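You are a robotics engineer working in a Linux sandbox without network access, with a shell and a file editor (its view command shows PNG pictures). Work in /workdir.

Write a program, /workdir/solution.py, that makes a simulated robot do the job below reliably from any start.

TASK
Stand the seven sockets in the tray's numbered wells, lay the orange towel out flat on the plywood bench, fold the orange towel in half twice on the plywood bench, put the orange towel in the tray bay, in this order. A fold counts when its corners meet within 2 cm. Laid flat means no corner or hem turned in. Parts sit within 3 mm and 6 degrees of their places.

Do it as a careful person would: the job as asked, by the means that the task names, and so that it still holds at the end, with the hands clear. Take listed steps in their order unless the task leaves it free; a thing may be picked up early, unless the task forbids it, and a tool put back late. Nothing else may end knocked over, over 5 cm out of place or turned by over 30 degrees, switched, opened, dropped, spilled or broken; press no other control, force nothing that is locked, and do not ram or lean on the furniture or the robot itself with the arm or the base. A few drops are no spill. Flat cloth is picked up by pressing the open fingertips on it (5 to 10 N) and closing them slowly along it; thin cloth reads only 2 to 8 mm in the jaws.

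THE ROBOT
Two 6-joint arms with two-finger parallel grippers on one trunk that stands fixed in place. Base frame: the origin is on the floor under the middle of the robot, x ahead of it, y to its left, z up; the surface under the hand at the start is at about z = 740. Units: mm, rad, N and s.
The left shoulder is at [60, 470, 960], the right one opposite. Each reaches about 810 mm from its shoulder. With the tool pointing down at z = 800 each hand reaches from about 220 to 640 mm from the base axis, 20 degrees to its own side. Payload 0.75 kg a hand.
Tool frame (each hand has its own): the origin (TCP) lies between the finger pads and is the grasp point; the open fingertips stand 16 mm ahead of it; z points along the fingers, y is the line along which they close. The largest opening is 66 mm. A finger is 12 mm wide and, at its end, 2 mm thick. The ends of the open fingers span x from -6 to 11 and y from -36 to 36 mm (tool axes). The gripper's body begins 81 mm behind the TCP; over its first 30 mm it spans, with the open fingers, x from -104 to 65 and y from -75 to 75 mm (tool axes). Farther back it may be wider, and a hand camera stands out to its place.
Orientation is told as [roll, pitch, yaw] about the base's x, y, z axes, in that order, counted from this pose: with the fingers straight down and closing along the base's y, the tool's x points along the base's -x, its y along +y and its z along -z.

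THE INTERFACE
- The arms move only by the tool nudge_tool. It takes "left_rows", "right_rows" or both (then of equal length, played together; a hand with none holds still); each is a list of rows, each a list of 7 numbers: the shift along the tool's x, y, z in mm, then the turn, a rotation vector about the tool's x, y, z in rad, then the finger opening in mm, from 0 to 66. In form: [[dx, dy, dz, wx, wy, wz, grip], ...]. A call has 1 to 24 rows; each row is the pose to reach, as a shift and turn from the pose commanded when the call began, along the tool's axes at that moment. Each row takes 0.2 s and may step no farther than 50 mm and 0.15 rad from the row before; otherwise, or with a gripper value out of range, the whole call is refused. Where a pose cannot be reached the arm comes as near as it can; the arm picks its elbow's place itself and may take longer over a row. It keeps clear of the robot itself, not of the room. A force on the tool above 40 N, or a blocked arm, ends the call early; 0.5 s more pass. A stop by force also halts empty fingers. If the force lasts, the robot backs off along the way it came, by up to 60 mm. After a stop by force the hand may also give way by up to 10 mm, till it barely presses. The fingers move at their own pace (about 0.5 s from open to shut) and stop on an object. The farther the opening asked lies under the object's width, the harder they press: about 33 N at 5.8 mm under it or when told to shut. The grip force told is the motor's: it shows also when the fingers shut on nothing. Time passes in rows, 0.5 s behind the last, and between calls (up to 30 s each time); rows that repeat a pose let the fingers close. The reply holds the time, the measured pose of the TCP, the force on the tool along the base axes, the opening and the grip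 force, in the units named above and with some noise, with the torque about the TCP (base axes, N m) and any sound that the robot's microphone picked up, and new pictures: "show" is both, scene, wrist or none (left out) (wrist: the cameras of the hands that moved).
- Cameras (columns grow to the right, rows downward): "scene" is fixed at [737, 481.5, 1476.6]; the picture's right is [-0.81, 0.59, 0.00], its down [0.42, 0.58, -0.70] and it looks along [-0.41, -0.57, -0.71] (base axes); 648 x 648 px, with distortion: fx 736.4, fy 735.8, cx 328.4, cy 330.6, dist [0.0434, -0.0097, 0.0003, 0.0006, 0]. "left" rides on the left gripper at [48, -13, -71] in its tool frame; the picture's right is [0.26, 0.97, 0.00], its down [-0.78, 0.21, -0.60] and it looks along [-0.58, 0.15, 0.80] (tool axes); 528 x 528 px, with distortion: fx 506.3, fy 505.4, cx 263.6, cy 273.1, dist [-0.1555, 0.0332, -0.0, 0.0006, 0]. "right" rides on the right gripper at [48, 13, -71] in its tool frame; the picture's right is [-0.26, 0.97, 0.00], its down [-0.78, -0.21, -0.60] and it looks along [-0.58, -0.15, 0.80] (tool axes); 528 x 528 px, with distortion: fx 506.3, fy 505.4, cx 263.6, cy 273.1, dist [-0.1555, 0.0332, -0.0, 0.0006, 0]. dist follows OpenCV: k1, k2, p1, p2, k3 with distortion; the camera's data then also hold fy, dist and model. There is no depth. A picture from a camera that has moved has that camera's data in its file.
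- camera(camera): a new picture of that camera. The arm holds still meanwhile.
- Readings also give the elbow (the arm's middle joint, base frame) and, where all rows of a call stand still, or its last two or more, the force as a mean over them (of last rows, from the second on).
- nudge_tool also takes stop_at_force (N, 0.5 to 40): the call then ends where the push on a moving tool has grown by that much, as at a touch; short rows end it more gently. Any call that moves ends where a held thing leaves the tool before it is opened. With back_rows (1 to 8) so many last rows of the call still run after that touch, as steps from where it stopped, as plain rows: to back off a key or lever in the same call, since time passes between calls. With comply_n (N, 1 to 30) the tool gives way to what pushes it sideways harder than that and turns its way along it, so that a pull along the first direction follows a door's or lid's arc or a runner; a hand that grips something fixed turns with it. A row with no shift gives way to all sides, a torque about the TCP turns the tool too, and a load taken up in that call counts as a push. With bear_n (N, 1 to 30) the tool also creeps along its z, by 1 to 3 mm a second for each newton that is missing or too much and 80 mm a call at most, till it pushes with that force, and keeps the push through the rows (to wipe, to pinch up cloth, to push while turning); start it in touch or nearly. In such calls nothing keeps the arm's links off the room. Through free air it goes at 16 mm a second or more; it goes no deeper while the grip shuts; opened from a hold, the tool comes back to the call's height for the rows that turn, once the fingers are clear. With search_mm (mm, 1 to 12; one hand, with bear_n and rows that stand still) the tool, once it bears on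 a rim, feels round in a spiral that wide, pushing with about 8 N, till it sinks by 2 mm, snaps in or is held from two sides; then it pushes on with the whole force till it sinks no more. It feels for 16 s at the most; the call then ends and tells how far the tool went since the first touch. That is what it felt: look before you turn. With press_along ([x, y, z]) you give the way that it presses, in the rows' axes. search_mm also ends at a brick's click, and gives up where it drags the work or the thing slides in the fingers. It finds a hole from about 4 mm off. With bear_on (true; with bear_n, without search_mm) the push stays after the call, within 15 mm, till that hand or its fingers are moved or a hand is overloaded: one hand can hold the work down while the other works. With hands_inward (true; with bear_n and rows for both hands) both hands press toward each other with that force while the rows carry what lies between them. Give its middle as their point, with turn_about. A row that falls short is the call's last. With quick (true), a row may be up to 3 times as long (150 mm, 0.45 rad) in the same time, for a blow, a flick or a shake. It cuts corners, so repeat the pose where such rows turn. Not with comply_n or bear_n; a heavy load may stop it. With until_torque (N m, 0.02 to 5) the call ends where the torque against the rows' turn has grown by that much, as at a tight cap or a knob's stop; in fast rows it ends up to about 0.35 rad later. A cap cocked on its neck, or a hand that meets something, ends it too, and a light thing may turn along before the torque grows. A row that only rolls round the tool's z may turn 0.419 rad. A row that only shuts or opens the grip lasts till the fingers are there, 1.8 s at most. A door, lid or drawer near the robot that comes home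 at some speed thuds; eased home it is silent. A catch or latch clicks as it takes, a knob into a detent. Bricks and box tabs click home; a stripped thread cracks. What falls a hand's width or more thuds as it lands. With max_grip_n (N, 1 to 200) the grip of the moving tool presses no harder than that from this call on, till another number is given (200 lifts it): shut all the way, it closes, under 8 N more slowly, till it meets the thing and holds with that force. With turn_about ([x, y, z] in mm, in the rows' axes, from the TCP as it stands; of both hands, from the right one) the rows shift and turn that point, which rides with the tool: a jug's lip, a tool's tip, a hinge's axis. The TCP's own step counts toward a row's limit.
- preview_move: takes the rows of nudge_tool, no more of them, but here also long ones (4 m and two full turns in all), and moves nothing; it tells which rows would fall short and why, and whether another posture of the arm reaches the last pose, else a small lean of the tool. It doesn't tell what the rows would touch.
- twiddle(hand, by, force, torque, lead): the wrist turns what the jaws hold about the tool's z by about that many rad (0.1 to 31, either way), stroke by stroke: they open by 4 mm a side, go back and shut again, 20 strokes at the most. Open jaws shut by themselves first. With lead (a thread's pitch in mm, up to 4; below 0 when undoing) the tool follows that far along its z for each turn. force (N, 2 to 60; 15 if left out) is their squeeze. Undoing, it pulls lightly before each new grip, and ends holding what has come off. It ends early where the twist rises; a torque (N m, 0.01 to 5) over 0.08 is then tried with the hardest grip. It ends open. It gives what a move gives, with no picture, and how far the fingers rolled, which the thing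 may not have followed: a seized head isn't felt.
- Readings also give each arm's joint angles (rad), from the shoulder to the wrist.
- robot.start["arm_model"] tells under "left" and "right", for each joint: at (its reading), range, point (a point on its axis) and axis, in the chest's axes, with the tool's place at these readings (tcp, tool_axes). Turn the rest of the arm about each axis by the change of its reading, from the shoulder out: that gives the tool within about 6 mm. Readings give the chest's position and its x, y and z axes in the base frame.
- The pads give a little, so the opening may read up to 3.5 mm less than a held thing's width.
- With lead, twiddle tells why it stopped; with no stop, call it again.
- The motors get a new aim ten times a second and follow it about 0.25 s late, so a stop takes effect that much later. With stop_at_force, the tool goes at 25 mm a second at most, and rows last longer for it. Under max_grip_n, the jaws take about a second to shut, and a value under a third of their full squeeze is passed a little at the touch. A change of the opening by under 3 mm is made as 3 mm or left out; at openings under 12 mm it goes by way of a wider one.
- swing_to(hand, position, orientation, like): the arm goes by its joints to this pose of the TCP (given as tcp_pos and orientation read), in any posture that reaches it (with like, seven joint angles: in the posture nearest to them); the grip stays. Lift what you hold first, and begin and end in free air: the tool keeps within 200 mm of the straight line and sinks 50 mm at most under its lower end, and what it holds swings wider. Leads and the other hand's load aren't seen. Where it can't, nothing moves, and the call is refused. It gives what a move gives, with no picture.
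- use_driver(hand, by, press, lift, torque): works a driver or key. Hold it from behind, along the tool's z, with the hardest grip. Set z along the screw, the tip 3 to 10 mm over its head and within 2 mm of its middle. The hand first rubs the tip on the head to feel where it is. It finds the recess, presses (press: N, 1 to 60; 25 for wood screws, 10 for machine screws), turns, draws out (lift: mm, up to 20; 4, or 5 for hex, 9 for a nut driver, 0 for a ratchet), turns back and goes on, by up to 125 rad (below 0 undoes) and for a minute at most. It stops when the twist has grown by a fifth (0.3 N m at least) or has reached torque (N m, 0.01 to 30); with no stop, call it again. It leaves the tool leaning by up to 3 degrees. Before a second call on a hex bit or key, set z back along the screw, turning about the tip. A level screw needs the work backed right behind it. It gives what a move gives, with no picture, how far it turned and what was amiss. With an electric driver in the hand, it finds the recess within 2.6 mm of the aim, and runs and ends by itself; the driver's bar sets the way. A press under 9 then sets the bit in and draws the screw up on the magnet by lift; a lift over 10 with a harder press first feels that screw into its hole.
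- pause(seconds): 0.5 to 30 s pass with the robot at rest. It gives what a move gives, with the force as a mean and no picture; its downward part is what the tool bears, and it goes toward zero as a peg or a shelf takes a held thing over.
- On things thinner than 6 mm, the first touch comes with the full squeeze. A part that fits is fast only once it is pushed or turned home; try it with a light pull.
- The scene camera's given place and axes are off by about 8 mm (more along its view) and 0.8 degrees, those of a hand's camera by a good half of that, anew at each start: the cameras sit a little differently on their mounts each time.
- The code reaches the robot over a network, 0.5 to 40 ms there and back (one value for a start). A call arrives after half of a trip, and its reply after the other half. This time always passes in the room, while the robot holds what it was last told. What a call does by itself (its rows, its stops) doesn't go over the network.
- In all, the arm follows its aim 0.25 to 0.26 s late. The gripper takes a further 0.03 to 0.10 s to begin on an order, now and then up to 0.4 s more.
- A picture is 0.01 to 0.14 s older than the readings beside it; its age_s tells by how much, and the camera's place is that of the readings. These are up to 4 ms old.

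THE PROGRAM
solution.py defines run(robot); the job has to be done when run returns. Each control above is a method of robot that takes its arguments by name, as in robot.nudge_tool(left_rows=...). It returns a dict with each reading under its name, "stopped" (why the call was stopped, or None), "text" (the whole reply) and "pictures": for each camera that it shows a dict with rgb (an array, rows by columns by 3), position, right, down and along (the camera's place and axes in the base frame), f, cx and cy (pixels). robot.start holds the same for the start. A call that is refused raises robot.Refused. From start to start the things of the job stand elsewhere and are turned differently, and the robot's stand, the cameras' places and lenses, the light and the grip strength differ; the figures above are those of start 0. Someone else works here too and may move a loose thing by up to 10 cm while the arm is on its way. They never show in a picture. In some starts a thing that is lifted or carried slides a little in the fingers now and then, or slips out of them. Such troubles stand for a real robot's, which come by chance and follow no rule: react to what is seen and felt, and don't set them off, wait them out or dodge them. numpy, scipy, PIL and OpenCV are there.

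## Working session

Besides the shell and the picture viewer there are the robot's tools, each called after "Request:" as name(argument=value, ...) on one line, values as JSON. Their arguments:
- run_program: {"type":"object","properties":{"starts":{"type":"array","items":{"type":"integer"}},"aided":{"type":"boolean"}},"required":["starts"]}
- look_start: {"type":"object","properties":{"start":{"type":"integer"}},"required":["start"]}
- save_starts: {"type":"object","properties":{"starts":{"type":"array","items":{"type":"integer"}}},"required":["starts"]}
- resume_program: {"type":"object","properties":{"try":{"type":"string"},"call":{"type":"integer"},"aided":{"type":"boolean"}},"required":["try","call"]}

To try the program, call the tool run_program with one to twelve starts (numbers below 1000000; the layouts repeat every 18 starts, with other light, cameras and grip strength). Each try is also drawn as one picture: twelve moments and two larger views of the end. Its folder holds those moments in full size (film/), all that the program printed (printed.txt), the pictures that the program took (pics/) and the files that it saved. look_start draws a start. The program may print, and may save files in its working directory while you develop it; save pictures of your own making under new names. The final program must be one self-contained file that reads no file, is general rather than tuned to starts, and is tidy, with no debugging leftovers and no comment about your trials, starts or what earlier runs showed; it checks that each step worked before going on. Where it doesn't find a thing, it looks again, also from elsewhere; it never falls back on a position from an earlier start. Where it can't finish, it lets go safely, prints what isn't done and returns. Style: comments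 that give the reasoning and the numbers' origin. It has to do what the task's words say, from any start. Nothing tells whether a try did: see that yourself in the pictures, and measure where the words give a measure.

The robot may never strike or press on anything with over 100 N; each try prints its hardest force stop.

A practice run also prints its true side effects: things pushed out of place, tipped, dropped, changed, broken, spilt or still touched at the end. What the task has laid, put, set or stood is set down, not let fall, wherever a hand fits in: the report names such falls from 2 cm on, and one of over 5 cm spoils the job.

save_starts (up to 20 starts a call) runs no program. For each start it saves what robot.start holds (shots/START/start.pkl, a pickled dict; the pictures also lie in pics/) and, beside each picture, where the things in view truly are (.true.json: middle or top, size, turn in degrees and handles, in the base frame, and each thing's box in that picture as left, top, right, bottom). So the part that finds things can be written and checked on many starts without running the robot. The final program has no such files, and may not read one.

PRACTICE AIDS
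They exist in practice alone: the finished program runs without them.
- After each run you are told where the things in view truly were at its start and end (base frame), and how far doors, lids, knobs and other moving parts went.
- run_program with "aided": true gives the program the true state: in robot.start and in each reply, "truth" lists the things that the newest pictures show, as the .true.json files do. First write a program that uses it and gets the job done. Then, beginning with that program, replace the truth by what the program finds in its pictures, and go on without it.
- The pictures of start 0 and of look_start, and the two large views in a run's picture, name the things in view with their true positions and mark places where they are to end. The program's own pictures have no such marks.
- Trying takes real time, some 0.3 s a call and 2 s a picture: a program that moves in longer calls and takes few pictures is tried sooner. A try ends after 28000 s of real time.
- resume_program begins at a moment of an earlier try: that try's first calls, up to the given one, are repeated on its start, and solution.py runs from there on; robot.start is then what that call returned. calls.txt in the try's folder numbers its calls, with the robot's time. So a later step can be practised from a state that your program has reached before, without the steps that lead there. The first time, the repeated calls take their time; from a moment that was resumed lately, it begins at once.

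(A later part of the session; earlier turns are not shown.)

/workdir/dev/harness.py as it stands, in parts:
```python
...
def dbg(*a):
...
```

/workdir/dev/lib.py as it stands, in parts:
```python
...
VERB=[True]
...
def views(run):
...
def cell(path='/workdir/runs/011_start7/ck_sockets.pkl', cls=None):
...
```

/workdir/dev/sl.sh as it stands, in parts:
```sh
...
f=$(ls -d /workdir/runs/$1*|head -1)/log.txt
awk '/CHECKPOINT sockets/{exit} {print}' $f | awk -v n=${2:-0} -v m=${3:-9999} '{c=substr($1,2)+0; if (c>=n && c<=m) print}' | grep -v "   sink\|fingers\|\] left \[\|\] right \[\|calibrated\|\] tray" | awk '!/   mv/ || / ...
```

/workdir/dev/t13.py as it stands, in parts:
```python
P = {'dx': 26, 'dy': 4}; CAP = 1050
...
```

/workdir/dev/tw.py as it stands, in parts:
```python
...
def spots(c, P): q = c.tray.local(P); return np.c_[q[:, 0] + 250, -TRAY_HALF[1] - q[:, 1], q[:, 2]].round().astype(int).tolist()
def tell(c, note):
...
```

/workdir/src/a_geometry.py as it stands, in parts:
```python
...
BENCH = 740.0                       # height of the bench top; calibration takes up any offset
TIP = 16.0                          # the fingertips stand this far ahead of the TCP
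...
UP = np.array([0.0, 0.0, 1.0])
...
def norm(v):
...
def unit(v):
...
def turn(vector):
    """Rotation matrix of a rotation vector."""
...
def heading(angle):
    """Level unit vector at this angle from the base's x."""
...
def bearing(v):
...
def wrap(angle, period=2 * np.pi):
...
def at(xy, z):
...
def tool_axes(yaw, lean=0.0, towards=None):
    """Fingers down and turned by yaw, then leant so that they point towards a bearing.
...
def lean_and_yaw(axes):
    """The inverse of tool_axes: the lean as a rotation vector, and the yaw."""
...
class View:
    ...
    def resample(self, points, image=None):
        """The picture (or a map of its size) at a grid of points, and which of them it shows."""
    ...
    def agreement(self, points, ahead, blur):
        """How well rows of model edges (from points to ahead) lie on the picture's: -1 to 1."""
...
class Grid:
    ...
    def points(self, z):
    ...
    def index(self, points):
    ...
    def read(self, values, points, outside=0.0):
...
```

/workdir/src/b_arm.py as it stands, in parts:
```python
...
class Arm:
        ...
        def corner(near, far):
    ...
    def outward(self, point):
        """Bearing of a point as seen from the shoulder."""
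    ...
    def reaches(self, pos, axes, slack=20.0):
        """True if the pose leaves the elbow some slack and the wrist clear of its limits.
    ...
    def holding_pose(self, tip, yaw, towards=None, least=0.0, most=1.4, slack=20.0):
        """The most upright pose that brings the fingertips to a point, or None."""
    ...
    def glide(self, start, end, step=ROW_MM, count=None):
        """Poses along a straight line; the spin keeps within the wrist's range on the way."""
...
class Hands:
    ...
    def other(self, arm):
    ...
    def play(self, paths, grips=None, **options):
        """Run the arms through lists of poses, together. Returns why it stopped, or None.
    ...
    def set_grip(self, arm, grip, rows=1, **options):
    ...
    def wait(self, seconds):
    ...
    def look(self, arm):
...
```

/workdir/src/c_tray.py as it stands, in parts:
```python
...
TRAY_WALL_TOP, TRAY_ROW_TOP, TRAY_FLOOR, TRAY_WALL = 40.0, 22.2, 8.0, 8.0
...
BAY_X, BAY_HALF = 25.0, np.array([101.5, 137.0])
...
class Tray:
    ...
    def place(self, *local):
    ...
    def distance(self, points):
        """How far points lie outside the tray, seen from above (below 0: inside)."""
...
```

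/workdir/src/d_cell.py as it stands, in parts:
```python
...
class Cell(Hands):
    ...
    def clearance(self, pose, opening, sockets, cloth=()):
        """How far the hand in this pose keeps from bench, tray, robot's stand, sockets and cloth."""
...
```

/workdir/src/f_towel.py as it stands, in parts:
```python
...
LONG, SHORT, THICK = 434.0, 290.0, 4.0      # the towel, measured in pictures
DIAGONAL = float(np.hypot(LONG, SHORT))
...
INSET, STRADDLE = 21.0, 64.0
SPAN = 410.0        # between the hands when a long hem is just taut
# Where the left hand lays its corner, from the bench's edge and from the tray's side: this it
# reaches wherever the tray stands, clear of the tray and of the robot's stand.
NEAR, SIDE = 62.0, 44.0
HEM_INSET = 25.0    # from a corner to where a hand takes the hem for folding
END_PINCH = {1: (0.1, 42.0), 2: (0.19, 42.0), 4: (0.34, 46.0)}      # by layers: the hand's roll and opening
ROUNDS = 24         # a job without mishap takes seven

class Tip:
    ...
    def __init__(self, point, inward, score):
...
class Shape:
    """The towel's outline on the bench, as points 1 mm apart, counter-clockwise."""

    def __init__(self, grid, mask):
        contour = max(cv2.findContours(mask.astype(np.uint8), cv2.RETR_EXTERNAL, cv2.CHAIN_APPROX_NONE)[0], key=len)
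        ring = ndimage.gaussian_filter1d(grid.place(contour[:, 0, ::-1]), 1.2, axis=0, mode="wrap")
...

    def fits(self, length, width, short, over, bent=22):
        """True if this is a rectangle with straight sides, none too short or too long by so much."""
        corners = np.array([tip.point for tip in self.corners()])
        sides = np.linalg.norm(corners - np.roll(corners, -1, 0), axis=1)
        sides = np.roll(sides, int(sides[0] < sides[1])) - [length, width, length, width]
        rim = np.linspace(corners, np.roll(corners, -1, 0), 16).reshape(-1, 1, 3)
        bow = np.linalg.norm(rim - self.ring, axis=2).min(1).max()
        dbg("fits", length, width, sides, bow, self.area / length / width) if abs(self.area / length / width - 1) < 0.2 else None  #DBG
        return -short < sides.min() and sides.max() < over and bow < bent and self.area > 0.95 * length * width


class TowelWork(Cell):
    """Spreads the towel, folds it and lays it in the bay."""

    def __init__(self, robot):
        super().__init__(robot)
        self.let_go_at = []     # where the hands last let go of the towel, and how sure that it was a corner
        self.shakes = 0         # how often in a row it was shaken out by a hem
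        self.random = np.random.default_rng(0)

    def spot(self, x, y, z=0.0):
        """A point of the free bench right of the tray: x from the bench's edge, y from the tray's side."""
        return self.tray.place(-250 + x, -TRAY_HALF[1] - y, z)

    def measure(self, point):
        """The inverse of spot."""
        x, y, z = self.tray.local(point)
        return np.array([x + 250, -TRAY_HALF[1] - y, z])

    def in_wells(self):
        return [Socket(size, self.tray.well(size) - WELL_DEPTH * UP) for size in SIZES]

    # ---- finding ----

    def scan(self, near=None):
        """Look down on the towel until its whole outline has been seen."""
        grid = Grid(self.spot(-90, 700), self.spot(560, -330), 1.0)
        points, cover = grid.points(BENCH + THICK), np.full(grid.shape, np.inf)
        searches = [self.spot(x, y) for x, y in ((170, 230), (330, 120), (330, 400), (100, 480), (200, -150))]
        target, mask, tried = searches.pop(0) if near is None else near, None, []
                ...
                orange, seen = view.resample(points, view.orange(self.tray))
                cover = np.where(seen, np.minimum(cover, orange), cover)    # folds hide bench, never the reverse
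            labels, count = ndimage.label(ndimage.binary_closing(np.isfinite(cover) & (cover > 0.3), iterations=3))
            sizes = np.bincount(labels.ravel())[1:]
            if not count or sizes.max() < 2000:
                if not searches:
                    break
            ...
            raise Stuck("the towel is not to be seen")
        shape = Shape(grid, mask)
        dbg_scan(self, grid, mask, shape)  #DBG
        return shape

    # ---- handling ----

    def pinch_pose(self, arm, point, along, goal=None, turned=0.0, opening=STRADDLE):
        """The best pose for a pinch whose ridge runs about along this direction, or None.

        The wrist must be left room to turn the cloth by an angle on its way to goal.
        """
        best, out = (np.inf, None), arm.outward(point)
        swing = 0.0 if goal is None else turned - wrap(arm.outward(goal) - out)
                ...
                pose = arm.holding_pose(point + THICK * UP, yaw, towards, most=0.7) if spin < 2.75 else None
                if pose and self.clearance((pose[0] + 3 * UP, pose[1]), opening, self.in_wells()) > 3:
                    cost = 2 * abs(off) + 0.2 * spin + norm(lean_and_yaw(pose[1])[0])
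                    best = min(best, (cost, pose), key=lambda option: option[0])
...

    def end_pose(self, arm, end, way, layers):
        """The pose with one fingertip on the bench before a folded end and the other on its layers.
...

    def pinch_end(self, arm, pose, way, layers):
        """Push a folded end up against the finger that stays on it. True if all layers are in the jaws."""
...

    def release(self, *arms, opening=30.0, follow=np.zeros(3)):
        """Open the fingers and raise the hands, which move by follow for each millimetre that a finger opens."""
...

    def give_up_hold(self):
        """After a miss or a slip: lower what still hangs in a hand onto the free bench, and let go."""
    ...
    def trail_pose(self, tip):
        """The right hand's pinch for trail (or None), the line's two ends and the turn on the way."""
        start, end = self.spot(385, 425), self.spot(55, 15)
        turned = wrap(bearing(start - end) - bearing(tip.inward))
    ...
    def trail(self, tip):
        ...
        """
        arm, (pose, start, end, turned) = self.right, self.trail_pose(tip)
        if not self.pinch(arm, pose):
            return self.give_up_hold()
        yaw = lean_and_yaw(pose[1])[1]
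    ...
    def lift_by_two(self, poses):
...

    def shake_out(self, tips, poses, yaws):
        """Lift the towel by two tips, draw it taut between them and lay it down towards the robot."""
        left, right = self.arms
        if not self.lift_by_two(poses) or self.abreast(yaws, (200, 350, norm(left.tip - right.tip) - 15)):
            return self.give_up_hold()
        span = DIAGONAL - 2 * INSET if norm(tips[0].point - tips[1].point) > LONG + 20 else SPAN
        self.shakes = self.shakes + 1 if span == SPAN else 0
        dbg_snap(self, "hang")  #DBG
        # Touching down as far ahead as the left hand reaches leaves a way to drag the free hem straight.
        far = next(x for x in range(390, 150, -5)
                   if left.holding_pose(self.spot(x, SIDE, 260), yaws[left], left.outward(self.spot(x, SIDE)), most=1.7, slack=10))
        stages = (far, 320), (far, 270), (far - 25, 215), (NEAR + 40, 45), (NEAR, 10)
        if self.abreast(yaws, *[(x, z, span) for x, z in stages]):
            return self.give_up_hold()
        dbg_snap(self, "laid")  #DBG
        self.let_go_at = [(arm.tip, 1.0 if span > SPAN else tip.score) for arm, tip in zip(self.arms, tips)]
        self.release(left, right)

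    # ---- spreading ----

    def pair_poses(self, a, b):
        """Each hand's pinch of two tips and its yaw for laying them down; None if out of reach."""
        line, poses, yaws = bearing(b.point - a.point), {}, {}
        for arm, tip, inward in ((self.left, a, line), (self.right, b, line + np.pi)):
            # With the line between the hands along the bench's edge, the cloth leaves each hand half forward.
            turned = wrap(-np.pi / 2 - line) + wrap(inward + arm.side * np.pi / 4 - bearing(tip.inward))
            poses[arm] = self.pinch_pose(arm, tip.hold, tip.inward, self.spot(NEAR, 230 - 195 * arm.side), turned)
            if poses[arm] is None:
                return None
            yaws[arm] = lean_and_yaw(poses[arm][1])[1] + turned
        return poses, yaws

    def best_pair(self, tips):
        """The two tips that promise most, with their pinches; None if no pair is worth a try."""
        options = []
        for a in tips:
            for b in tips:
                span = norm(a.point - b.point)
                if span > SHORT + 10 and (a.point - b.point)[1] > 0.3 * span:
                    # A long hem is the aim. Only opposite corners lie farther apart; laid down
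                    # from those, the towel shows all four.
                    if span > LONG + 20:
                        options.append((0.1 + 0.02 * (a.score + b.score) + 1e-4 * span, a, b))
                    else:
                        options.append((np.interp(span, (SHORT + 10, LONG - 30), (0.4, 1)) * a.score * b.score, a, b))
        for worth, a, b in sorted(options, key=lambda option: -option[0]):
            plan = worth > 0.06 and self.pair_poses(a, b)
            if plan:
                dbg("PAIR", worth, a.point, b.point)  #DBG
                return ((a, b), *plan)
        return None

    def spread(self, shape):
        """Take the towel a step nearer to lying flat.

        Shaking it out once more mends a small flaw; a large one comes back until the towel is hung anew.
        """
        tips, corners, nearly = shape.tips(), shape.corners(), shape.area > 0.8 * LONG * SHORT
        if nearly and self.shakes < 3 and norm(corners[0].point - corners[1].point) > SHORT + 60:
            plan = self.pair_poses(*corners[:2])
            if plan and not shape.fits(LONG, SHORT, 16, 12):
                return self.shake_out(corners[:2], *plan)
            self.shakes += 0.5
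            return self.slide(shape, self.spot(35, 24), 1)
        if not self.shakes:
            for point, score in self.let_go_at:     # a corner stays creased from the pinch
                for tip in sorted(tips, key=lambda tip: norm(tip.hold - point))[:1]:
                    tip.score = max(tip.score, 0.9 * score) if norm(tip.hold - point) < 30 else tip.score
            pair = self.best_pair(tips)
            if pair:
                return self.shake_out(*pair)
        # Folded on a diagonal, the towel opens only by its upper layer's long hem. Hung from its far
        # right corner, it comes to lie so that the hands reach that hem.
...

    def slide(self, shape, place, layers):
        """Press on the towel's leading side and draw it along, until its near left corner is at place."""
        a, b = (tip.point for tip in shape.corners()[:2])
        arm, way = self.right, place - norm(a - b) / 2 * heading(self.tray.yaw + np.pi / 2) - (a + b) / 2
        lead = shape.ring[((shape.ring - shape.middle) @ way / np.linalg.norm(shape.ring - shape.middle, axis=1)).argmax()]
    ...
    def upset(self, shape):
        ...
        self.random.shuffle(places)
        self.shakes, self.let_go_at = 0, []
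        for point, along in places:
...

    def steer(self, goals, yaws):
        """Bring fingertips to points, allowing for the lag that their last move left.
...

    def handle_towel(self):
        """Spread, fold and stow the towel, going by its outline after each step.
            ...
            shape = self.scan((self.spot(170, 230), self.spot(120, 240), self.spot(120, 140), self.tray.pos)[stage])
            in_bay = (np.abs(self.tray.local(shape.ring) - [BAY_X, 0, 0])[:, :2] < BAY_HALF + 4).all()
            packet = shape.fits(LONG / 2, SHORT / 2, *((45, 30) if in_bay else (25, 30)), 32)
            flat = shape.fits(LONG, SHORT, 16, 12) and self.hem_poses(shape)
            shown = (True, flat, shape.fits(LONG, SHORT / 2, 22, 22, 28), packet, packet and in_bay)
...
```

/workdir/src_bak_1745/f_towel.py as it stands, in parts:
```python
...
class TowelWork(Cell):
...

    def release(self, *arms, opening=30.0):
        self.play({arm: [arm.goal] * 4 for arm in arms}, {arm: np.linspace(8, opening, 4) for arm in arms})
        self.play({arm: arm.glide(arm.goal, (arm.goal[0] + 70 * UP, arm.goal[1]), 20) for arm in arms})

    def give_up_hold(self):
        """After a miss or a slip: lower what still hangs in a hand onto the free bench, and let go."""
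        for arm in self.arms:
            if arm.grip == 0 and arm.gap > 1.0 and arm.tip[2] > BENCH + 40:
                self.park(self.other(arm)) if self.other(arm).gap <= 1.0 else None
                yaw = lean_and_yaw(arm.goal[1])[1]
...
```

View /tmp/o.png

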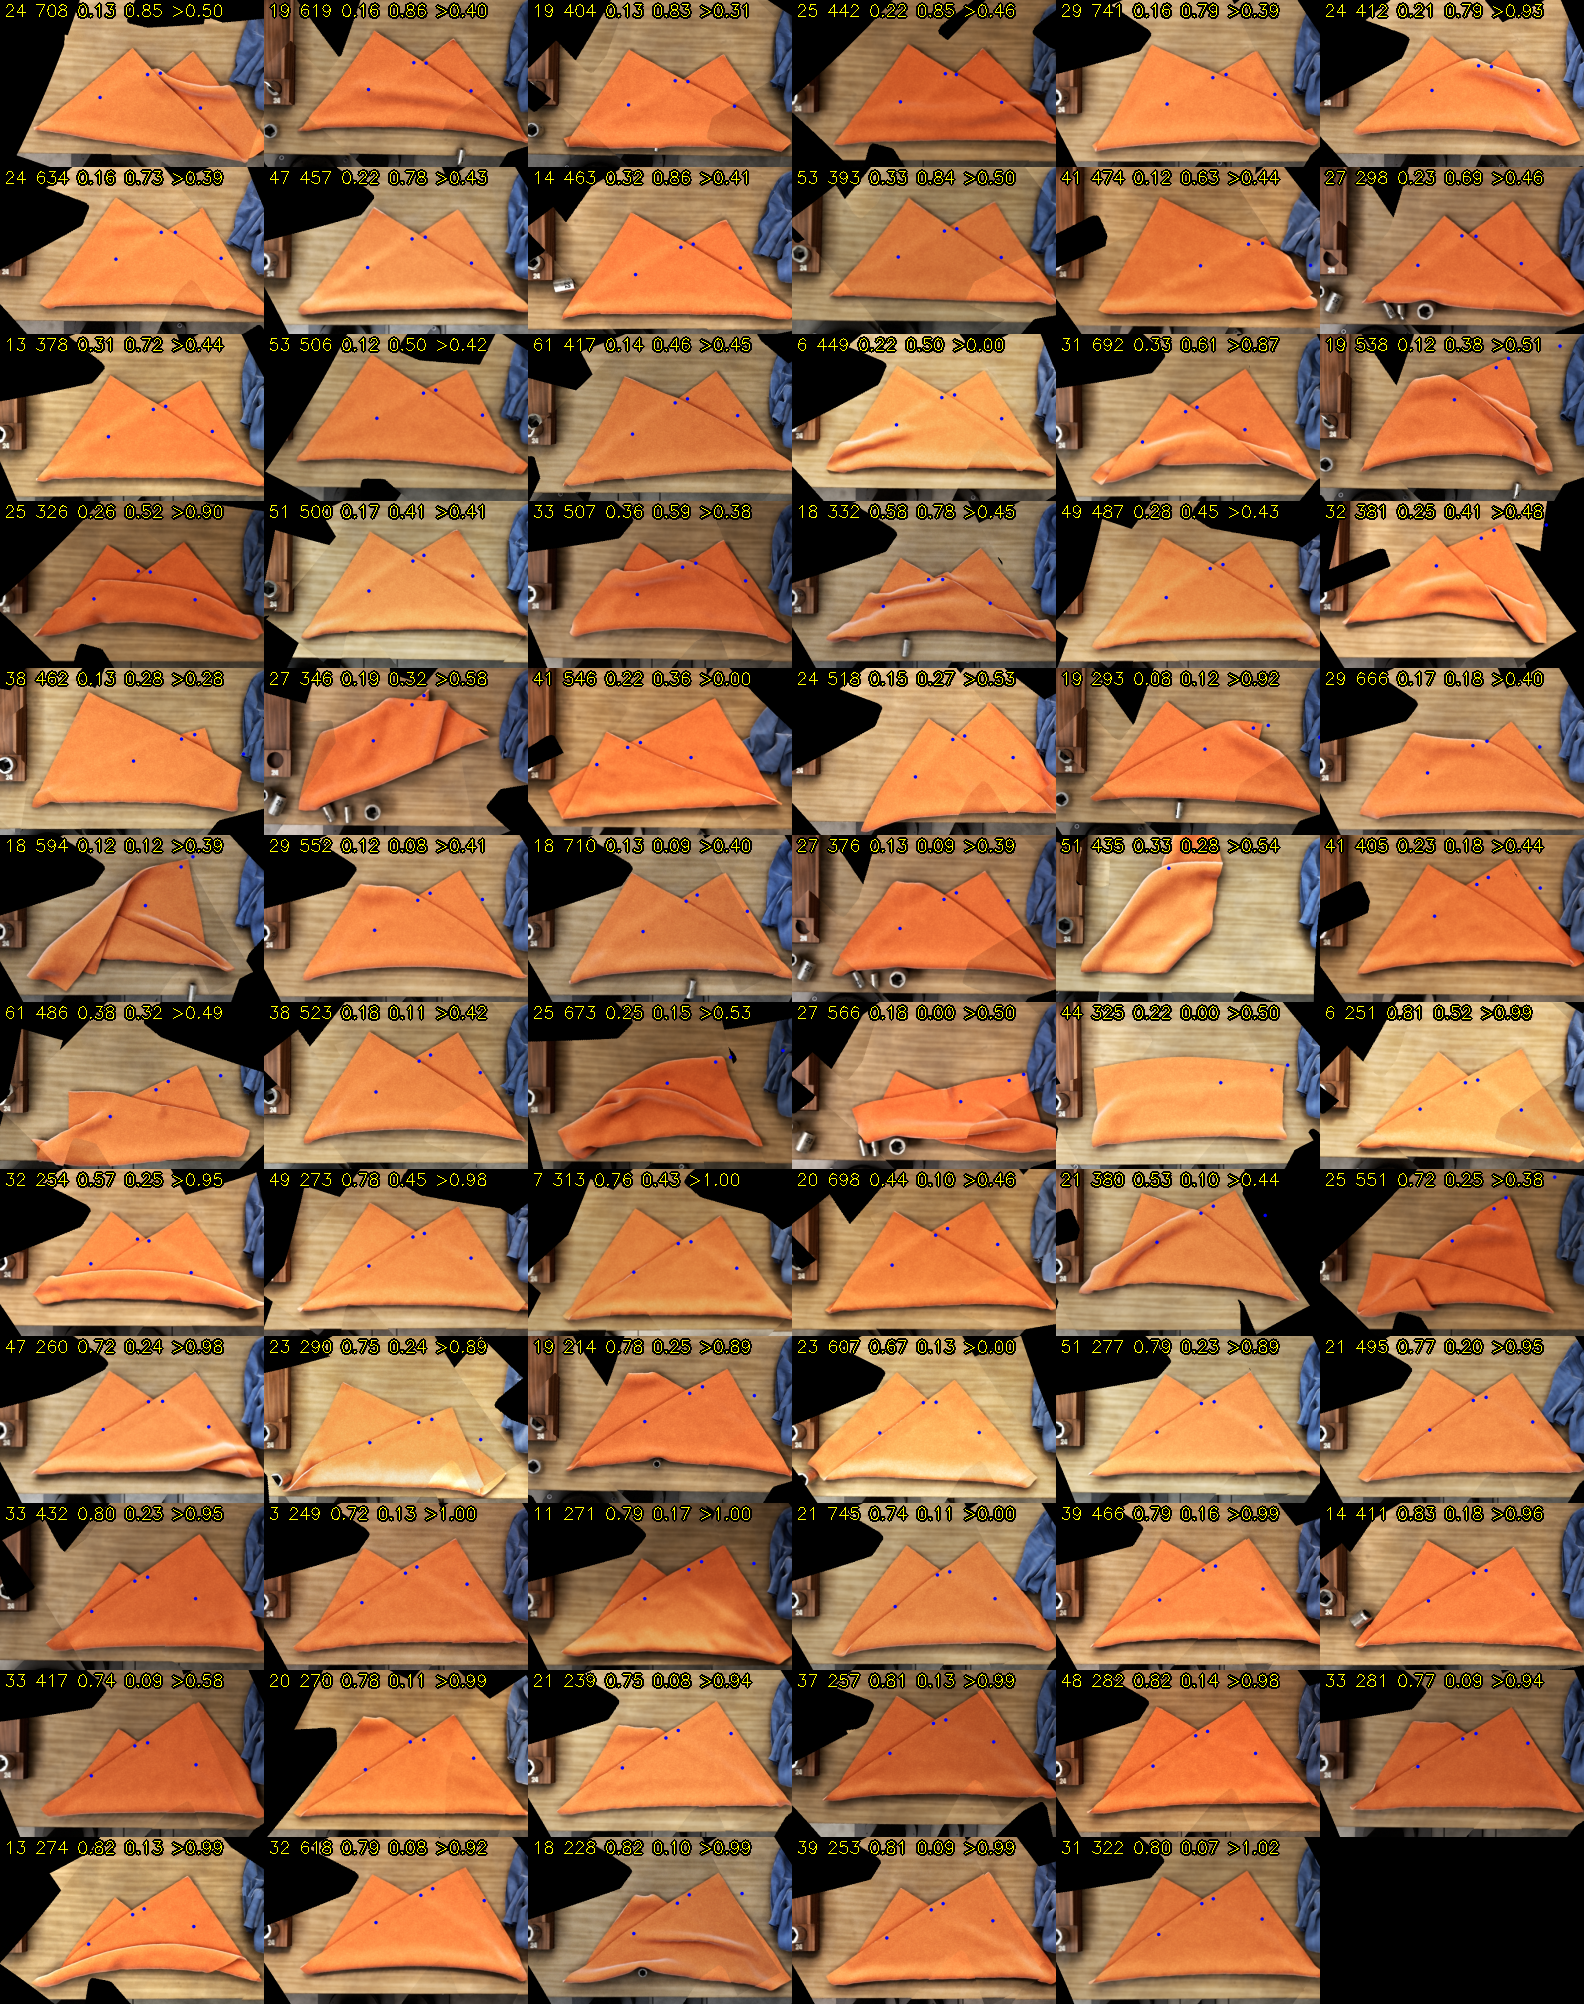

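```bash
cd /workdir; cp -r src src_bak_1945; cd dev; cat > q11.py <<'E'
from lib import *
VERB[0]=False
import os
for f in ['042_start43','042_start49','042_start39','042_start47','042_start41','042_start38','042_start37']:
    c=cell(f'/workdir/runs/{f}/ck_sockets.pkl'); L=c.left; print(f,c.tray.pos.round())
    for side in (36,50):
      row=[]
      for z in (14,40,70):
        yaw=-np.pi/2+c.tray.yaw
        def ok(x):
            p=L.holding_pose(c.spot(x,side,z),yaw,L.outward(c.spot(x,side)),most=1.7,slack=10)
            return p and c.clearance(p,4,c.in_wells())>3
        row.append(next((x for x in range(390,40,-5) if ok(x)),None))
      print('  side',side,'max x at z 14/40/70',row)
    # diag lay clearance
    for side in (44,24):
        out=[]
        for x,z in ((200,160),(102,45),(85,45),(62,10),(45,10)):
            p=c.carrying_pose(L,c.spot(x,side,z),-np.pi/4); out.append(round(c.clearance(p,4,c.in_wells())))
        print('  diag',side,out)
    # release roll
    for side in (36,50):
        for x in (75,100):
            res=None
            for roll in np.arange(.12,-.5,-.06):
                for pitch in np.arange(0,.8,.03):
                    way=-heading(c.tray.yaw); axes=turn(roll*np.cross(way,UP))@tool_axes(-np.pi/2+c.tray.yaw,pitch)
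                    pos=c.spot(x,side,12)-TIP*axes[:,2]
                    if L.reaches(pos,axes) and c.clearance((pos,axes),4,c.in_wells())>3: res=(round(roll,2),round(pitch,2)); break
                if res: break
            print('  rel',side,x,res,end=';')
    print()
E
python3 q11.py | sed 's/np.float64//g'
```

```text
042_start43 [503.  20. 740.]
  side 36 max x at z 14/40/70 [150, 195, 240]
  side 50 max x at z 14/40/70 [145, 190, 220]
  diag 44 [83, 34, 37, 15, 1]
  diag 24 [92, 29, 39, 19, 3]
  rel 36 75 ((0.06), (0.57));  rel 36 100 ((-0.06), (0.6));  rel 50 75 ((0.0), (0.63));  rel 50 100 ((-0.12), (0.63));
042_start49 [504.  77. 740.]
  side 36 max x at z 14/40/70 [215, 290, 315]
  side 50 max x at z 14/40/70 [195, 230, 300]
  diag 44 [103, 39, 46, 25, 9]
  diag 24 [104, 33, 42, 28, 12]
  rel 36 75 ((0.12), (0.36));  rel 36 100 ((0.12), (0.42));  rel 50 75 ((0.12), (0.42));  rel 50 100 ((0.12), (0.48));
042_start39 [504. 122. 740.]
  side 36 max x at z 14/40/70 [280, 345, 365]
  side 50 max x at z 14/40/70 [295, 330, 350]
  diag 44 [104, 44, 52, 30, 15]
  diag 24 [105, 36, 44, 30, 15]
  rel 36 75 ((0.12), (0.12));  rel 36 100 ((0.12), (0.21));  rel 50 75 ((0.12), (0.21));  rel 50 100 ((0.12), (0.27));
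042_start47 [551. 126. 740.]
  side 36 max x at z 14/40/70 [220, 295, 320]
  side 50 max x at z 14/40/70 [205, 245, 305]
  diag 44 [104, 42, 51, 28, 29]
  diag 24 [104, 34, 43, 30, 30]
  rel 36 75 ((0.12), (0.24));  rel 36 100 ((0.12), (0.33));  rel 50 75 ((0.12), (0.3));  rel 50 100 ((0.12), (0.39));
042_start41 [505. 169. 740.]
  side 36 max x at z 14/40/70 [325, 385, 390]
  side 50 max x at z 14/40/70 [345, 375, 390]
  diag 44 [105, 46, 53, 30, 15]
  diag 24 [106, 36, 44, 30, 15]
  rel 36 75 ((0.12), (0.0));  rel 36 100 ((0.12), (0.0));  rel 50 75 ((0.12), (0.0));  rel 50 100 ((0.12), (0.03));
042_start38 [550. 175. 740.]
  side 36 max x at z 14/40/70 [285, 345, 365]
  side 50 max x at z 14/40/70 [305, 335, 350]
  diag 44 [105, 45, 53, 30, 30]
  diag 24 [105, 36, 44, 30, 30]
  rel 36 75 ((0.12), (0.03));  rel 36 100 ((0.12), (0.12));  rel 50 75 ((0.12), (0.12));  rel 50 100 ((0.12), (0.21));
042_start37 [505. 220. 740.]
  side 36 max x at z 14/40/70 [375, 390, 390]
  side 50 max x at z 14/40/70 [385, 390, 390]
  diag 44 [106, 46, 53, 30, 14]
  diag 24 [107, 36, 44, 30, 14]
  rel 36 75 ((0.12), (0.0));  rel 36 100 ((0.12), (0.0));  rel 50 75 ((0.12), (0.0));  rel 50 100 ((0.12), (0.0));
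```

```bash
cd /workdir; python3 - <<'E'
import re
p='src/f_towel.py'; s=open(p).read()
def rep(a,b,n=1):
    global s
    assert s.count(a)>=1, a
    s=s.replace(a,b) if n==0 else s.replace(a,b,n)
def between(a,b,new):
    global s
    i=s.index(a); j=s.index(b,i); s=s[:i]+new+s[j:]

between('# Where the left hand lays its corner','ROUNDS =','''# Where the left hand lays its corner, from the bench's edge and from the tray's side: this it
# reaches wherever the tray stands, clear of the tray and of the robot's stand.
NEAR, SIDE = 62.0, 44.0
HEM_INSET = 25.0    # from a corner to where a hand takes the hem
END_PINCH = {1: (0.1, 42.0), 2: (0.16, 50.0), 4: (0.27, 58.0)}      # by layers: the hand's roll and opening
''')
rep('''    def __init__(self, grid, mask):
        contour''','''    def __init__(self, grid, mask, views=()):
        self.views = views
        contour''')
between('    def fits(self','class TowelWork','''    def fits(self, length, width, short, over, bent=22):
        """True if this is a rectangle with straight sides, none too short or too long by so much.

        short may be a pair, for the long and the short sides.
        """
        corners = np.array([tip.point for tip in self.corners()])
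        sides = np.linalg.norm(corners - np.roll(corners, -1, 0), axis=1)
        sides = np.roll(sides, int(sides[0] < sides[1])).reshape(2, 2) - [length, width]
        rim = np.linspace(corners, np.roll(corners, -1, 0), 16).reshape(-1, 1, 3)
        bow = np.linalg.norm(rim - self.ring, axis=2).min(1).max()
        dbg("fits", length, width, sides.ravel(), bow, self.area / length / width) if abs(self.area / length / width - 1) < 0.2 else None  #DBG
        return (sides + short).min() > 0 and sides.max() < over and bow < bent and self.area > 0.96 * length * width

    def is_flat(self):
        """A corner turned in shortens a short hem by 20 mm or more; a long one may just be wavy."""
        return self.fits(LONG, SHORT, (30, 16), 12)

    def flap_over(self, a, b):
        """The point of a flap that lies across the hem from a to b, or None.

        Where cloth stands out beyond a hem, the hem shows as a dark line if it is uppermost.
        """
        along, across = unit(b - a), np.cross(UP, unit(b - a))
        beyond, line = (self.ring - a) @ across, np.linspace(a, b, 60)
        ring = self.ring[:, :2].astype(np.float32)
        inside = line[[cv2.pointPolygonTest(ring, (float(x), float(y)), True) > 10 for x, y, _ in line]]
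        if beyond.max() < 40 or (self.middle - a) @ across > 0 or len(inside) < 8:
            return None
        part, offsets = np.linspace(0, 1, 40)[:, None], np.arange(-14, 15, 1.5)
        stretch = inside[-1] - part * along * min(norm(inside[-1] - inside[0]), 120) + 10 * UP
        lines = np.array([stretch + (p + part * (q - p)) * across for p in offsets for q in offsets])
        seam = max(view.agreement(lines, lines + along, 1.2).max() for view in self.views)
        dbg("seam", float(seam))  #DBG
        return None if seam > 0.62 else self.ring[beyond.argmax()]      # a free hem scores about 0.8, none 0.2


''')
rep('''        self.shakes = 0         # how often in a row it was shaken out by a hem
''','''        self.steps = []         # what was done to spread it since it last hung from one point
        self.shirt = None       # a map of the blue shirt that lies beside the free bench
''')
rep('''        points, cover = grid.points(BENCH + THICK), np.full(grid.shape, np.inf)
''','''        points, cover, views = grid.points(BENCH + THICK), np.full(grid.shape, np.inf), []
        blue = self.shirt[1] if self.shirt else np.zeros(grid.shape, bool)
''')
rep('''                cover = np.where(seen, np.minimum(cover, orange), cover)    # folds hide bench, never the reverse
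''','''                cover = np.where(seen, np.minimum(cover, orange), cover)    # folds hide bench, never the reverse
                r, _, b = cv2.split(cv2.blur(view.resample(points)[0], (5, 5)).astype(float))
                blue = np.where(seen & (orange < 0.3), 0.75 * b > r + 5, blue)
                views.append(view)
''')
rep('''        shape = Shape(grid, mask)
''','''        self.shirt = grid, ndimage.binary_opening(blue, iterations=3)
        shape = Shape(grid, mask, views)
''')
rep('''    # ---- handling ----
''','''    # ---- handling ----

    def free_for(self, pose, opening):
        """True if a hand in this pose touches nothing but the towel: the shirt would come along."""
        grid, blue = self.shirt
        near = pose[0] + np.array([(x, y, TIP) for x in (-18, 0, 18) for y in np.linspace(-1, 1, 7) * (opening / 2 + 14)]) @ pose[1].T
        return not grid.read(blue, near).any() and self.clearance((pose[0] + 3 * UP, pose[1]), opening, self.in_wells()) > 3
''')
rep('''                if pose and self.clearance((pose[0] + 3 * UP, pose[1]), opening, self.in_wells()) > 3:
''','''                if pose and self.free_for(pose, opening):
''')
between('    def end_pose(self','    def pinch_end','''    def rolled_pose(self, arm, tip, way, roll, opening, most=0.76, yaw=None):
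        """The pose that closes along way, with the finger on that side raised by roll; or None.

        To reach out, it leans only about the closing line, which leaves the roll as it is.
        """
        out = arm.outward(tip)
        towards = out + wrap(bearing(way) + np.pi / 2 - out, np.pi)
        yaw = towards if yaw is None else yaw + wrap(towards - yaw, np.pi)
        for pitch in np.arange(0, most, 0.03):
            axes = turn(roll * np.cross(way, UP)) @ tool_axes(yaw, pitch, towards)
            pos = tip - TIP * axes[:, 2] + 5.4 * abs(axes[2, 0]) * UP
            if arm.reaches(pos, axes) and self.free_for((pos, axes), opening):
                return pos, axes
        return None

    def end_pose(self, arm, end, way, layers):
        """The pose with one fingertip on the bench before the towel's end and the other on its layers.

        way points into the cloth. None if out of reach.
        """
        roll, opening = END_PINCH[layers]
        tip = end - 8 * way + opening / 2 * (np.cos(roll) * way + np.sin(roll) * UP)
        return self.rolled_pose(arm, tip, way, roll, opening, 0.76 if layers == 1 else 0.31)

''')
between('    def release(self','    def give_up_hold','''    def release(self, *arms, opening=30.0):
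        """Open the fingers and raise the hands."""
        self.play({arm: [arm.goal] * 4 for arm in arms}, {arm: np.linspace(8, opening, 4) for arm in arms})
        self.lift_off(*arms)

    def lift_off(self, *arms):
        self.play({arm: arm.glide(arm.goal, (arm.goal[0] + 70 * UP, arm.goal[1]), 20) for arm in arms})

''')
rep('self.spot(385, 425)','self.spot(392, 412)')
rep('''        arm, (pose, start, end, turned) = self.right, self.trail_pose(tip)
''','''        arm, (pose, start, end, turned) = self.right, self.trail_pose(tip)
        self.steps = []
''')
between('    def shake_out','    # ---- spreading','''    def shake_out(self, tips, poses, yaws):
        """Lift the towel by two tips, draw it taut between them and lay it down towards the robot."""
        left, right = self.arms
        if not self.lift_by_two(poses) or self.abreast(yaws, (200, 350, norm(left.tip - right.tip) - 15)):
            return self.give_up_hold()
        diagonal = norm(tips[0].point - tips[1].point) > LONG + 20
        span, near, side = (DIAGONAL - 2 * INSET, 52, 24) if diagonal else (SPAN, NEAR, SIDE)      # short of the shirt
        self.steps.append("diagonal" if diagonal else "hem")
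        # Touching down as far ahead as the left hand reaches leaves a way to drag the free hem straight.
        far = next(x for x in range(390, 150, -5)
                   if left.holding_pose(self.spot(x, side, 260), yaws[left], left.outward(self.spot(x, side)), most=1.7, slack=10))
        stages = (far, 320), (far, 270), (far - 25, 215), (near + 40, 45), (near, 10)
        if self.abreast(yaws, *[(x, z, span) for x, z in stages], side=side):
            return self.give_up_hold()
        self.let_go_at = [(arm.tip, 1.0 if diagonal else tip.score) for arm, tip in zip(self.arms, tips)]
        self.release(left, right)

    def hem_poses(self, shape):
        """Each hand's pinch of the near hem, close to its corner; None if out of reach."""
        a, b = (tip.point for tip in shape.corners()[:2])
        poses = {}
        for arm, point in ((self.left, a + HEM_INSET * unit(b - a)), (self.right, b + HEM_INSET * unit(a - b))):
            point = shape.ring[np.linalg.norm(shape.ring - point, axis=1).argmin()]
            poses[arm] = self.measure(point)[0] > 10 and self.end_pose(arm, point, np.cross(UP, unit(b - a)), 1)
        return poses if all(poses.values()) else None

    def hang_over_edge(self, shape, side):
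        """Lift the towel by its near hem and lower its free hem behind the bench's edge.

        Drawn over that edge, a hem cannot tuck under. Returns the hands' yaws and distance, or None.
        """
        a, b = (tip.point for tip in shape.corners()[:2])
        poses, way = self.hem_poses(shape), np.cross(UP, unit(b - a))
        yaws = {arm: lean_and_yaw(poses[arm][1])[1] + self.tray.yaw - bearing(way) for arm in self.arms}
        if not all(self.pinch_end(arm, poses[arm], way, 1) for arm in self.arms):
            return None
        tell(self, 'hem pinched')  #DBG
        span = min(LONG, norm(a - b) + 28) - 2 * HEM_INSET + 14     # the soft arms yield 14 mm to keep the hem taut
        for stages in (((60, 150), (-25, 315)), ((-25, 215),)):
            if self.abreast(yaws, *[(x, z, span) for x, z in stages], side=side):
                return None
            self.wait(0.7)      # lets the swing die down
        return yaws, span

''')
between('    def best_pair','    def slide','''    def best_pair(self, tips):
        """The two tips that promise most, with their pinches; None if no pair is worth a try."""
        options = []
        for a in tips:
            for b in tips:
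                span = norm(a.point - b.point)
                if span > SHORT + 10 and (a.point - b.point)[1] > 0.3 * span:
                    # A long hem is the aim. Only opposite corners lie farther apart; laid down
                    # from those, the towel shows all four.
                    if span < LONG + 20:
                        options.append((np.interp(span, (SHORT + 10, LONG - 30), (0.4, 1)) * a.score * b.score, a, b))
                    elif not self.steps:
                        options.append((0.1 + 0.02 * (a.score + b.score) + 1e-4 * span, a, b))
        for worth, a, b in sorted(options, key=lambda option: -option[0]):
            plan = worth > 0.06 and self.pair_poses(a, b)
            if plan:
                dbg("PAIR", worth, a.point, b.point)  #DBG
                return ((a, b), *plan)
        return None

    def spread(self, shape):
        """Take the towel a step nearer to lying flat."""
        tips, (a, b, _, _) = shape.tips(), (tip.point for tip in shape.corners())
        if shape.area > 0.68 * LONG * SHORT and (a - b) @ heading(self.tray.yaw + np.pi / 2) > max(330, 0.9 * norm(a - b)):
            if not self.hem_poses(shape) and self.steps[-3:] != ["slide"] * 3:
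                self.steps.append("slide")
                return self.slide(shape, self.spot(40, 22), 1)
            if self.hem_poses(shape) and self.steps.count("turn") < 4:
                self.steps.append("turn")
                return self.turn_over(shape)
        if "hem" not in self.steps:
            for point, score in self.let_go_at:     # a corner stays creased from the pinch
                for tip in sorted(tips, key=lambda tip: norm(tip.hold - point))[:1]:
                    tip.score = max(tip.score, 0.9 * score) if norm(tip.hold - point) < 30 else tip.score
            pair = self.best_pair(tips)
            if pair:
                flap = None if "peel" in self.steps else shape.flap_over(pair[0][0].point, pair[0][1].point)
                if flap is not None and self.peel(min(tips, key=lambda tip: norm(tip.point - flap)), pair[0][0]):
                    return None
                return self.shake_out(*pair)
        # Where the hem between its ends has not opened it, it is hung from one of its sides.
        ends = [point for point, _ in self.let_go_at] if self.steps else []
        tips = [tip for tip in tips if self.trail_pose(tip)[0]]
        if not tips:
            return self.upset(shape)
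        # Chance has a say, so that a pinch that fails is not tried for ever.
        return self.trail(max(tips, key=lambda tip: (0.15 + tip.score) * norm(tip.point - shape.middle) * self.random.uniform(0.6, 1)
                              * (0.3 if any(norm(tip.hold - end) < 40 for end in ends) else 1)))

    def peel(self, flap, corner):
        """Turn a flap back off the hem that starts at corner; lifted, the hem would carry it like a washing line.

        False if the flap is out of reach.
        """
        arm, goal = self.right, self.spot(-25, self.measure(corner.point)[1] + 0.85 * norm(flap.point - corner.point), 35)
        turned = 0.6 * wrap(bearing(goal - corner.point) - bearing(flap.point - corner.point))
        pose = self.pinch_pose(arm, flap.hold, flap.inward, goal, turned)
        if pose is None:
            return False
        self.steps.append("peel")
        if self.pinch(arm, pose):
            yaw, way = lean_and_yaw(pose[1])[1], goal - flap.hold
            self.sweep({arm: [(flap.hold + k * way + z * UP, yaw + k * turned) for k, z in ((0.1, 70), (0.4, 130), (0.8, 70), (1, 0))]})
        self.give_up_hold()
        return True

    def turn_over(self, shape):
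        """Comb out a towel that lies nearly flat: hang it by its near hem and lay it down forwards."""
        left, side, hold = self.left, SIDE - 4, self.hang_over_edge(shape, SIDE - 4)
        if hold is None:
            return self.give_up_hold()
        yaws, span = hold
        # The left hand lets go as low as it can while the free hem comes up on the bench.
        ends = [(300, 20), (300, 40)] + [(x, 65) for x in range(300, 100, -10)]
        poses = (left.holding_pose(self.spot(x, side, z), yaws[left], left.outward(self.spot(x, side)), most=1.7, slack=10) for x, z in ends)
        x, z = next(end for end, pose in zip(ends, poses) if pose and self.clearance(pose, 30.0, self.in_wells()) > 3)
        arc = [((215 + k * k * (x - 215)) * np.sin(k * np.pi / 2), z + (215 - z) * np.cos(k * np.pi / 2), span) for k in np.arange(1, 7) / 6]
        dbg('turn end', x, z)  #DBG
        if self.abreast(yaws, *arc, side=side):
            return self.give_up_hold()
        self.let_go_at = []
        self.release(*self.arms, opening=40.0)

''')
rep('''        arm, way = self.right, place - norm''','''        if self.tray.distance(shape.ring).min() < -5:      # the tray would come along
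            return self.upset(shape)
        arm, way = self.right, place - norm''')
rep("self.shakes, self.let_go_at = 0, []","self.steps, self.let_go_at = [], []")
between('    def steer(self','    def handle_towel','''    def laying_axes(self, arm, point, way):
        """How to hold an end that is to fall along way: with the finger on that side as high as reach allows."""
        poses = (self.rolled_pose(arm, point, way, roll, 8.0, yaw=lean_and_yaw(arm.goal[1])[1]) for roll in np.arange(0.12, -0.4, -0.06))
        return next((pose[1] for pose in poses if pose), arm.goal[1])

    def steer(self, tips, axes):
        """Bring fingertips to points, allowing for the lag that their last move left.

        What two hands lag towards each other is the pull of the hem, and is left alone.
        """
        lags = {arm: arm.goal[0] - arm.pose[0] for arm in tips}
        sideways, paths = np.mean([lag[1] for lag in lags.values()]), {}
        for arm, lag in lags.items():
            twist = arm.goal[1] @ arm.pose[1].T
            paths[arm] = arm.glide(arm.goal, (tips[arm] - TIP * axes[arm][:, 2] + [lag[0], sideways, lag[2]], twist @ axes[arm]), 16)
        return self.play({arm: path + path[-1:] for arm, path in paths.items()})

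    def lay_end(self, arm, way, layers):
        """Pin the layers with one finger while the other opens along way, and the held end falls after it."""
        press = dict(bear_n=5.0, press_along=[float(k) for k in arm.command[1].T @ -UP])
        self.set_grip(arm, 0.0, 6, **press)
        dbg('pinned', arm.name, self.measure(arm.tip), arm.gap)  #DBG
        (pos, axes), grips = arm.goal, np.linspace(arm.gap + 8, END_PINCH[layers][1] + 6, 9)
        along = axes[:, 1] * np.sign(axes[:, 1] @ way)
        path = [(pos + (grip - arm.gap) / 2 * along, axes) for grip in grips]
        self.play({arm: path + path[-1:]}, {arm: np.r_[grips, grips[-1]]}, **press)
        dbg('opened', arm.name, self.measure(arm.tip - arm.gap / 2 * along), self.measure(arm.tip + arm.gap / 2 * along))  #DBG

    def fold_across(self, shape):
        """Halve the flat towel's width.

        The left hand does not reach the far hem. So the towel is hung from its near hem and laid
        down forwards, and the held half is drawn back over the other.
        """
        ahead, leftward = heading(self.tray.yaw), heading(self.tray.yaw + np.pi / 2)
        hold = self.hang_over_edge(shape, SIDE + 4)
        for stages in (((65, 200), (176, 178)), ((165, 135), (105, 105))):
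            if hold is None or self.abreast(hold[0], *[(x, z, hold[1]) for x, z in stages], side=SIDE + 4):
                return self.give_up_hold()
            self.wait(0.5)
        tell(self, 'f1 drawn')  #DBG
        # The upper layer will have the shorter way round the second fold, so it is set off by half of that.
        lanes = {arm: self.measure(arm.tip)[1] - P['dy'] for arm in self.arms}
        corners = {arm: self.spot(40, lanes[arm] - 18 * arm.side, THICK) for arm in self.arms}
        axes = {arm: self.laying_axes(arm, self.spot(72, lanes[arm], 12), -ahead) for arm in self.arms}
        # The hands stay high until they are over their places: rubbing, one layer would take the other along.
        for short, height in ((50, 75), (P['dx'] + 6, 50), (P['dx'], 30), (P['dx'], 18)):
            if self.steer({arm: self.spot(self.measure(corners[arm])[0] + short, lanes[arm], height) for arm in self.arms}, axes):
                return self.give_up_hold()
            if height > 40:
                corners = {arm: self.corner_in(self.look(arm), corners[arm], ahead - arm.side * leftward) for arm in self.arms}
                dbg('corners', spots(self, np.array(list(corners.values()))))  #DBG
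        tell(self, 'f1 over')  #DBG
        for arm in self.arms:
            self.lay_end(arm, -ahead, 1)
        tell(self, 'f1 laid')  #DBG
        self.lift_off(*self.arms)

    def fold_along(self, shape):
        """Lay the right end of the folded strip on its left end.

        It is carried low: hanging high from one point, its sides would curl into a tube.
        """
        arm, (a, b, c, d) = self.right, (tip.point for tip in shape.corners())
        way = unit(a - b)
        across = np.cross(way, UP)
        pose = self.end_pose(arm, b + P['hold'] * unit(c - b), way, 2)
        if pose is None or not self.pinch_end(arm, pose, way, 2):
            return self.give_up_hold()
        tell(self, 'f2 pinched')  #DBG
        hold, yaw = at(arm.tip, BENCH), lean_and_yaw(pose[1])[1]
        goal = a + ((hold - b) @ across - P['fx']) * across - P['fy'] * way
        dbg('f2 goal', spots(self, np.array([a, b, c, d, hold, goal])))  #DBG
        route = [(hold + 25 * way + 55 * UP, yaw), (hold + 55 * way + 70 * UP, yaw), (goal - 30 * way + 70 * UP, yaw)]
        axes = {arm: self.laying_axes(arm, goal + 22 * UP, way)}
        if self.sweep({arm: route}) or any(self.steer({arm: goal - k * way + z * UP}, axes) for k, z in ((8, 55), (0, 40), (0, 28))):
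            return self.give_up_hold()
        tell(self, 'f2 over')  #DBG
        self.lay_end(arm, way, 2)
        tell(self, 'f2 laid')  #DBG
        self.lift_off(arm)

    def stow(self, shape):
        """Carry the folded towel into the bay by its open end, which keeps the layers together.

        Where the left hand does not reach that end, the right one takes it and turns it about.
        """
        a, b, c, d = (tip.point for tip in shape.corners())
        way = unit(b + c - a - d)
        goals = {arm: self.tray.place(BAY_X, 68 * arm.side, TRAY_FLOOR) for arm in self.arms}
        plans = ((arm, part, self.end_pose(arm, a + part * (d - a), way, 4)) for part in (0.45, 0.4, 0.35, 0.3) for arm in self.arms
                 if arm.holding_pose(goals[arm], 0, arm.outward(goals[arm]), most=0.5))
        arm, part, pose = next((plan for plan in plans if plan[2]), (None,) * 3)
        if pose is None:
            return self.slide(shape, self.spot(30, 38), 4)
        if not self.pinch_end(arm, pose, way, 4):
            return self.give_up_hold()
        tell(self, 'st pinched')  #DBG
        goal = goals[arm] + arm.side * (part - 0.5) * (SHORT / 2) * heading(self.tray.yaw)
        hold, yaw, trailing = at(arm.tip, BENCH), lean_and_yaw(pose[1])[1], heading(self.tray.yaw - arm.side * np.pi / 2)
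        route = [(hold + 30 * way + 90 * UP, yaw), (hold + 60 * way + 265 * UP, yaw)]
        yaw += bearing(trailing) - bearing(way)
        route += [(goal + 160 * trailing + 255 * UP, yaw)]
        # The fold touches down near the bay's end, and the hand comes down on an arc round it.
        arc = [(goal + k * trailing + z * UP, yaw) for k, z in ((160, 193), (135, 168), (80, 150), (33, 108), (8, 55))]
        if self.sweep({arm: route}) or self.sweep({arm: arc}, 100):
            return self.give_up_hold()
        self.steer({arm: goal + 28 * UP}, {arm: self.laying_axes(arm, goal + 22 * UP, -trailing)})
        tell(self, 'st over')  #DBG
        self.lay_end(arm, -trailing, 4)
        tell(self, 'st laid')  #DBG
        self.lift_off(arm)

''')
rep('''BAY_HALF + 4).all()''','''BAY_HALF + 12).all()     # its top is seen a little too large''')
rep('''flat = shape.fits(LONG, SHORT, 16, 12) and''','''flat = shape.is_flat() and''')
open(p,'w').write(s)
E
grep -n "def distance" -A8 src/c_tray.py; grep -n "shakes" src/*.py dev/harness.py dev/tw.py
```

```text
31:    def distance(self, points):
32-        """How far points lie outside the tray, seen from above (below 0: inside)."""
33-        over = np.abs((np.asarray(points)[..., :2] - self.pos[:2]) @ self.axes[:2, :2]) - TRAY_HALF
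34-        return np.linalg.norm(np.maximum(over, 0), axis=-1) + np.minimum(over.max(-1), 0)
35-
36-    def ground(self, point):
37-        """The height at which a thing rests: on the bench, in the bay or a well, or on the row."""
38-        if self.distance(point) > 0:
39-            return BENCH
```

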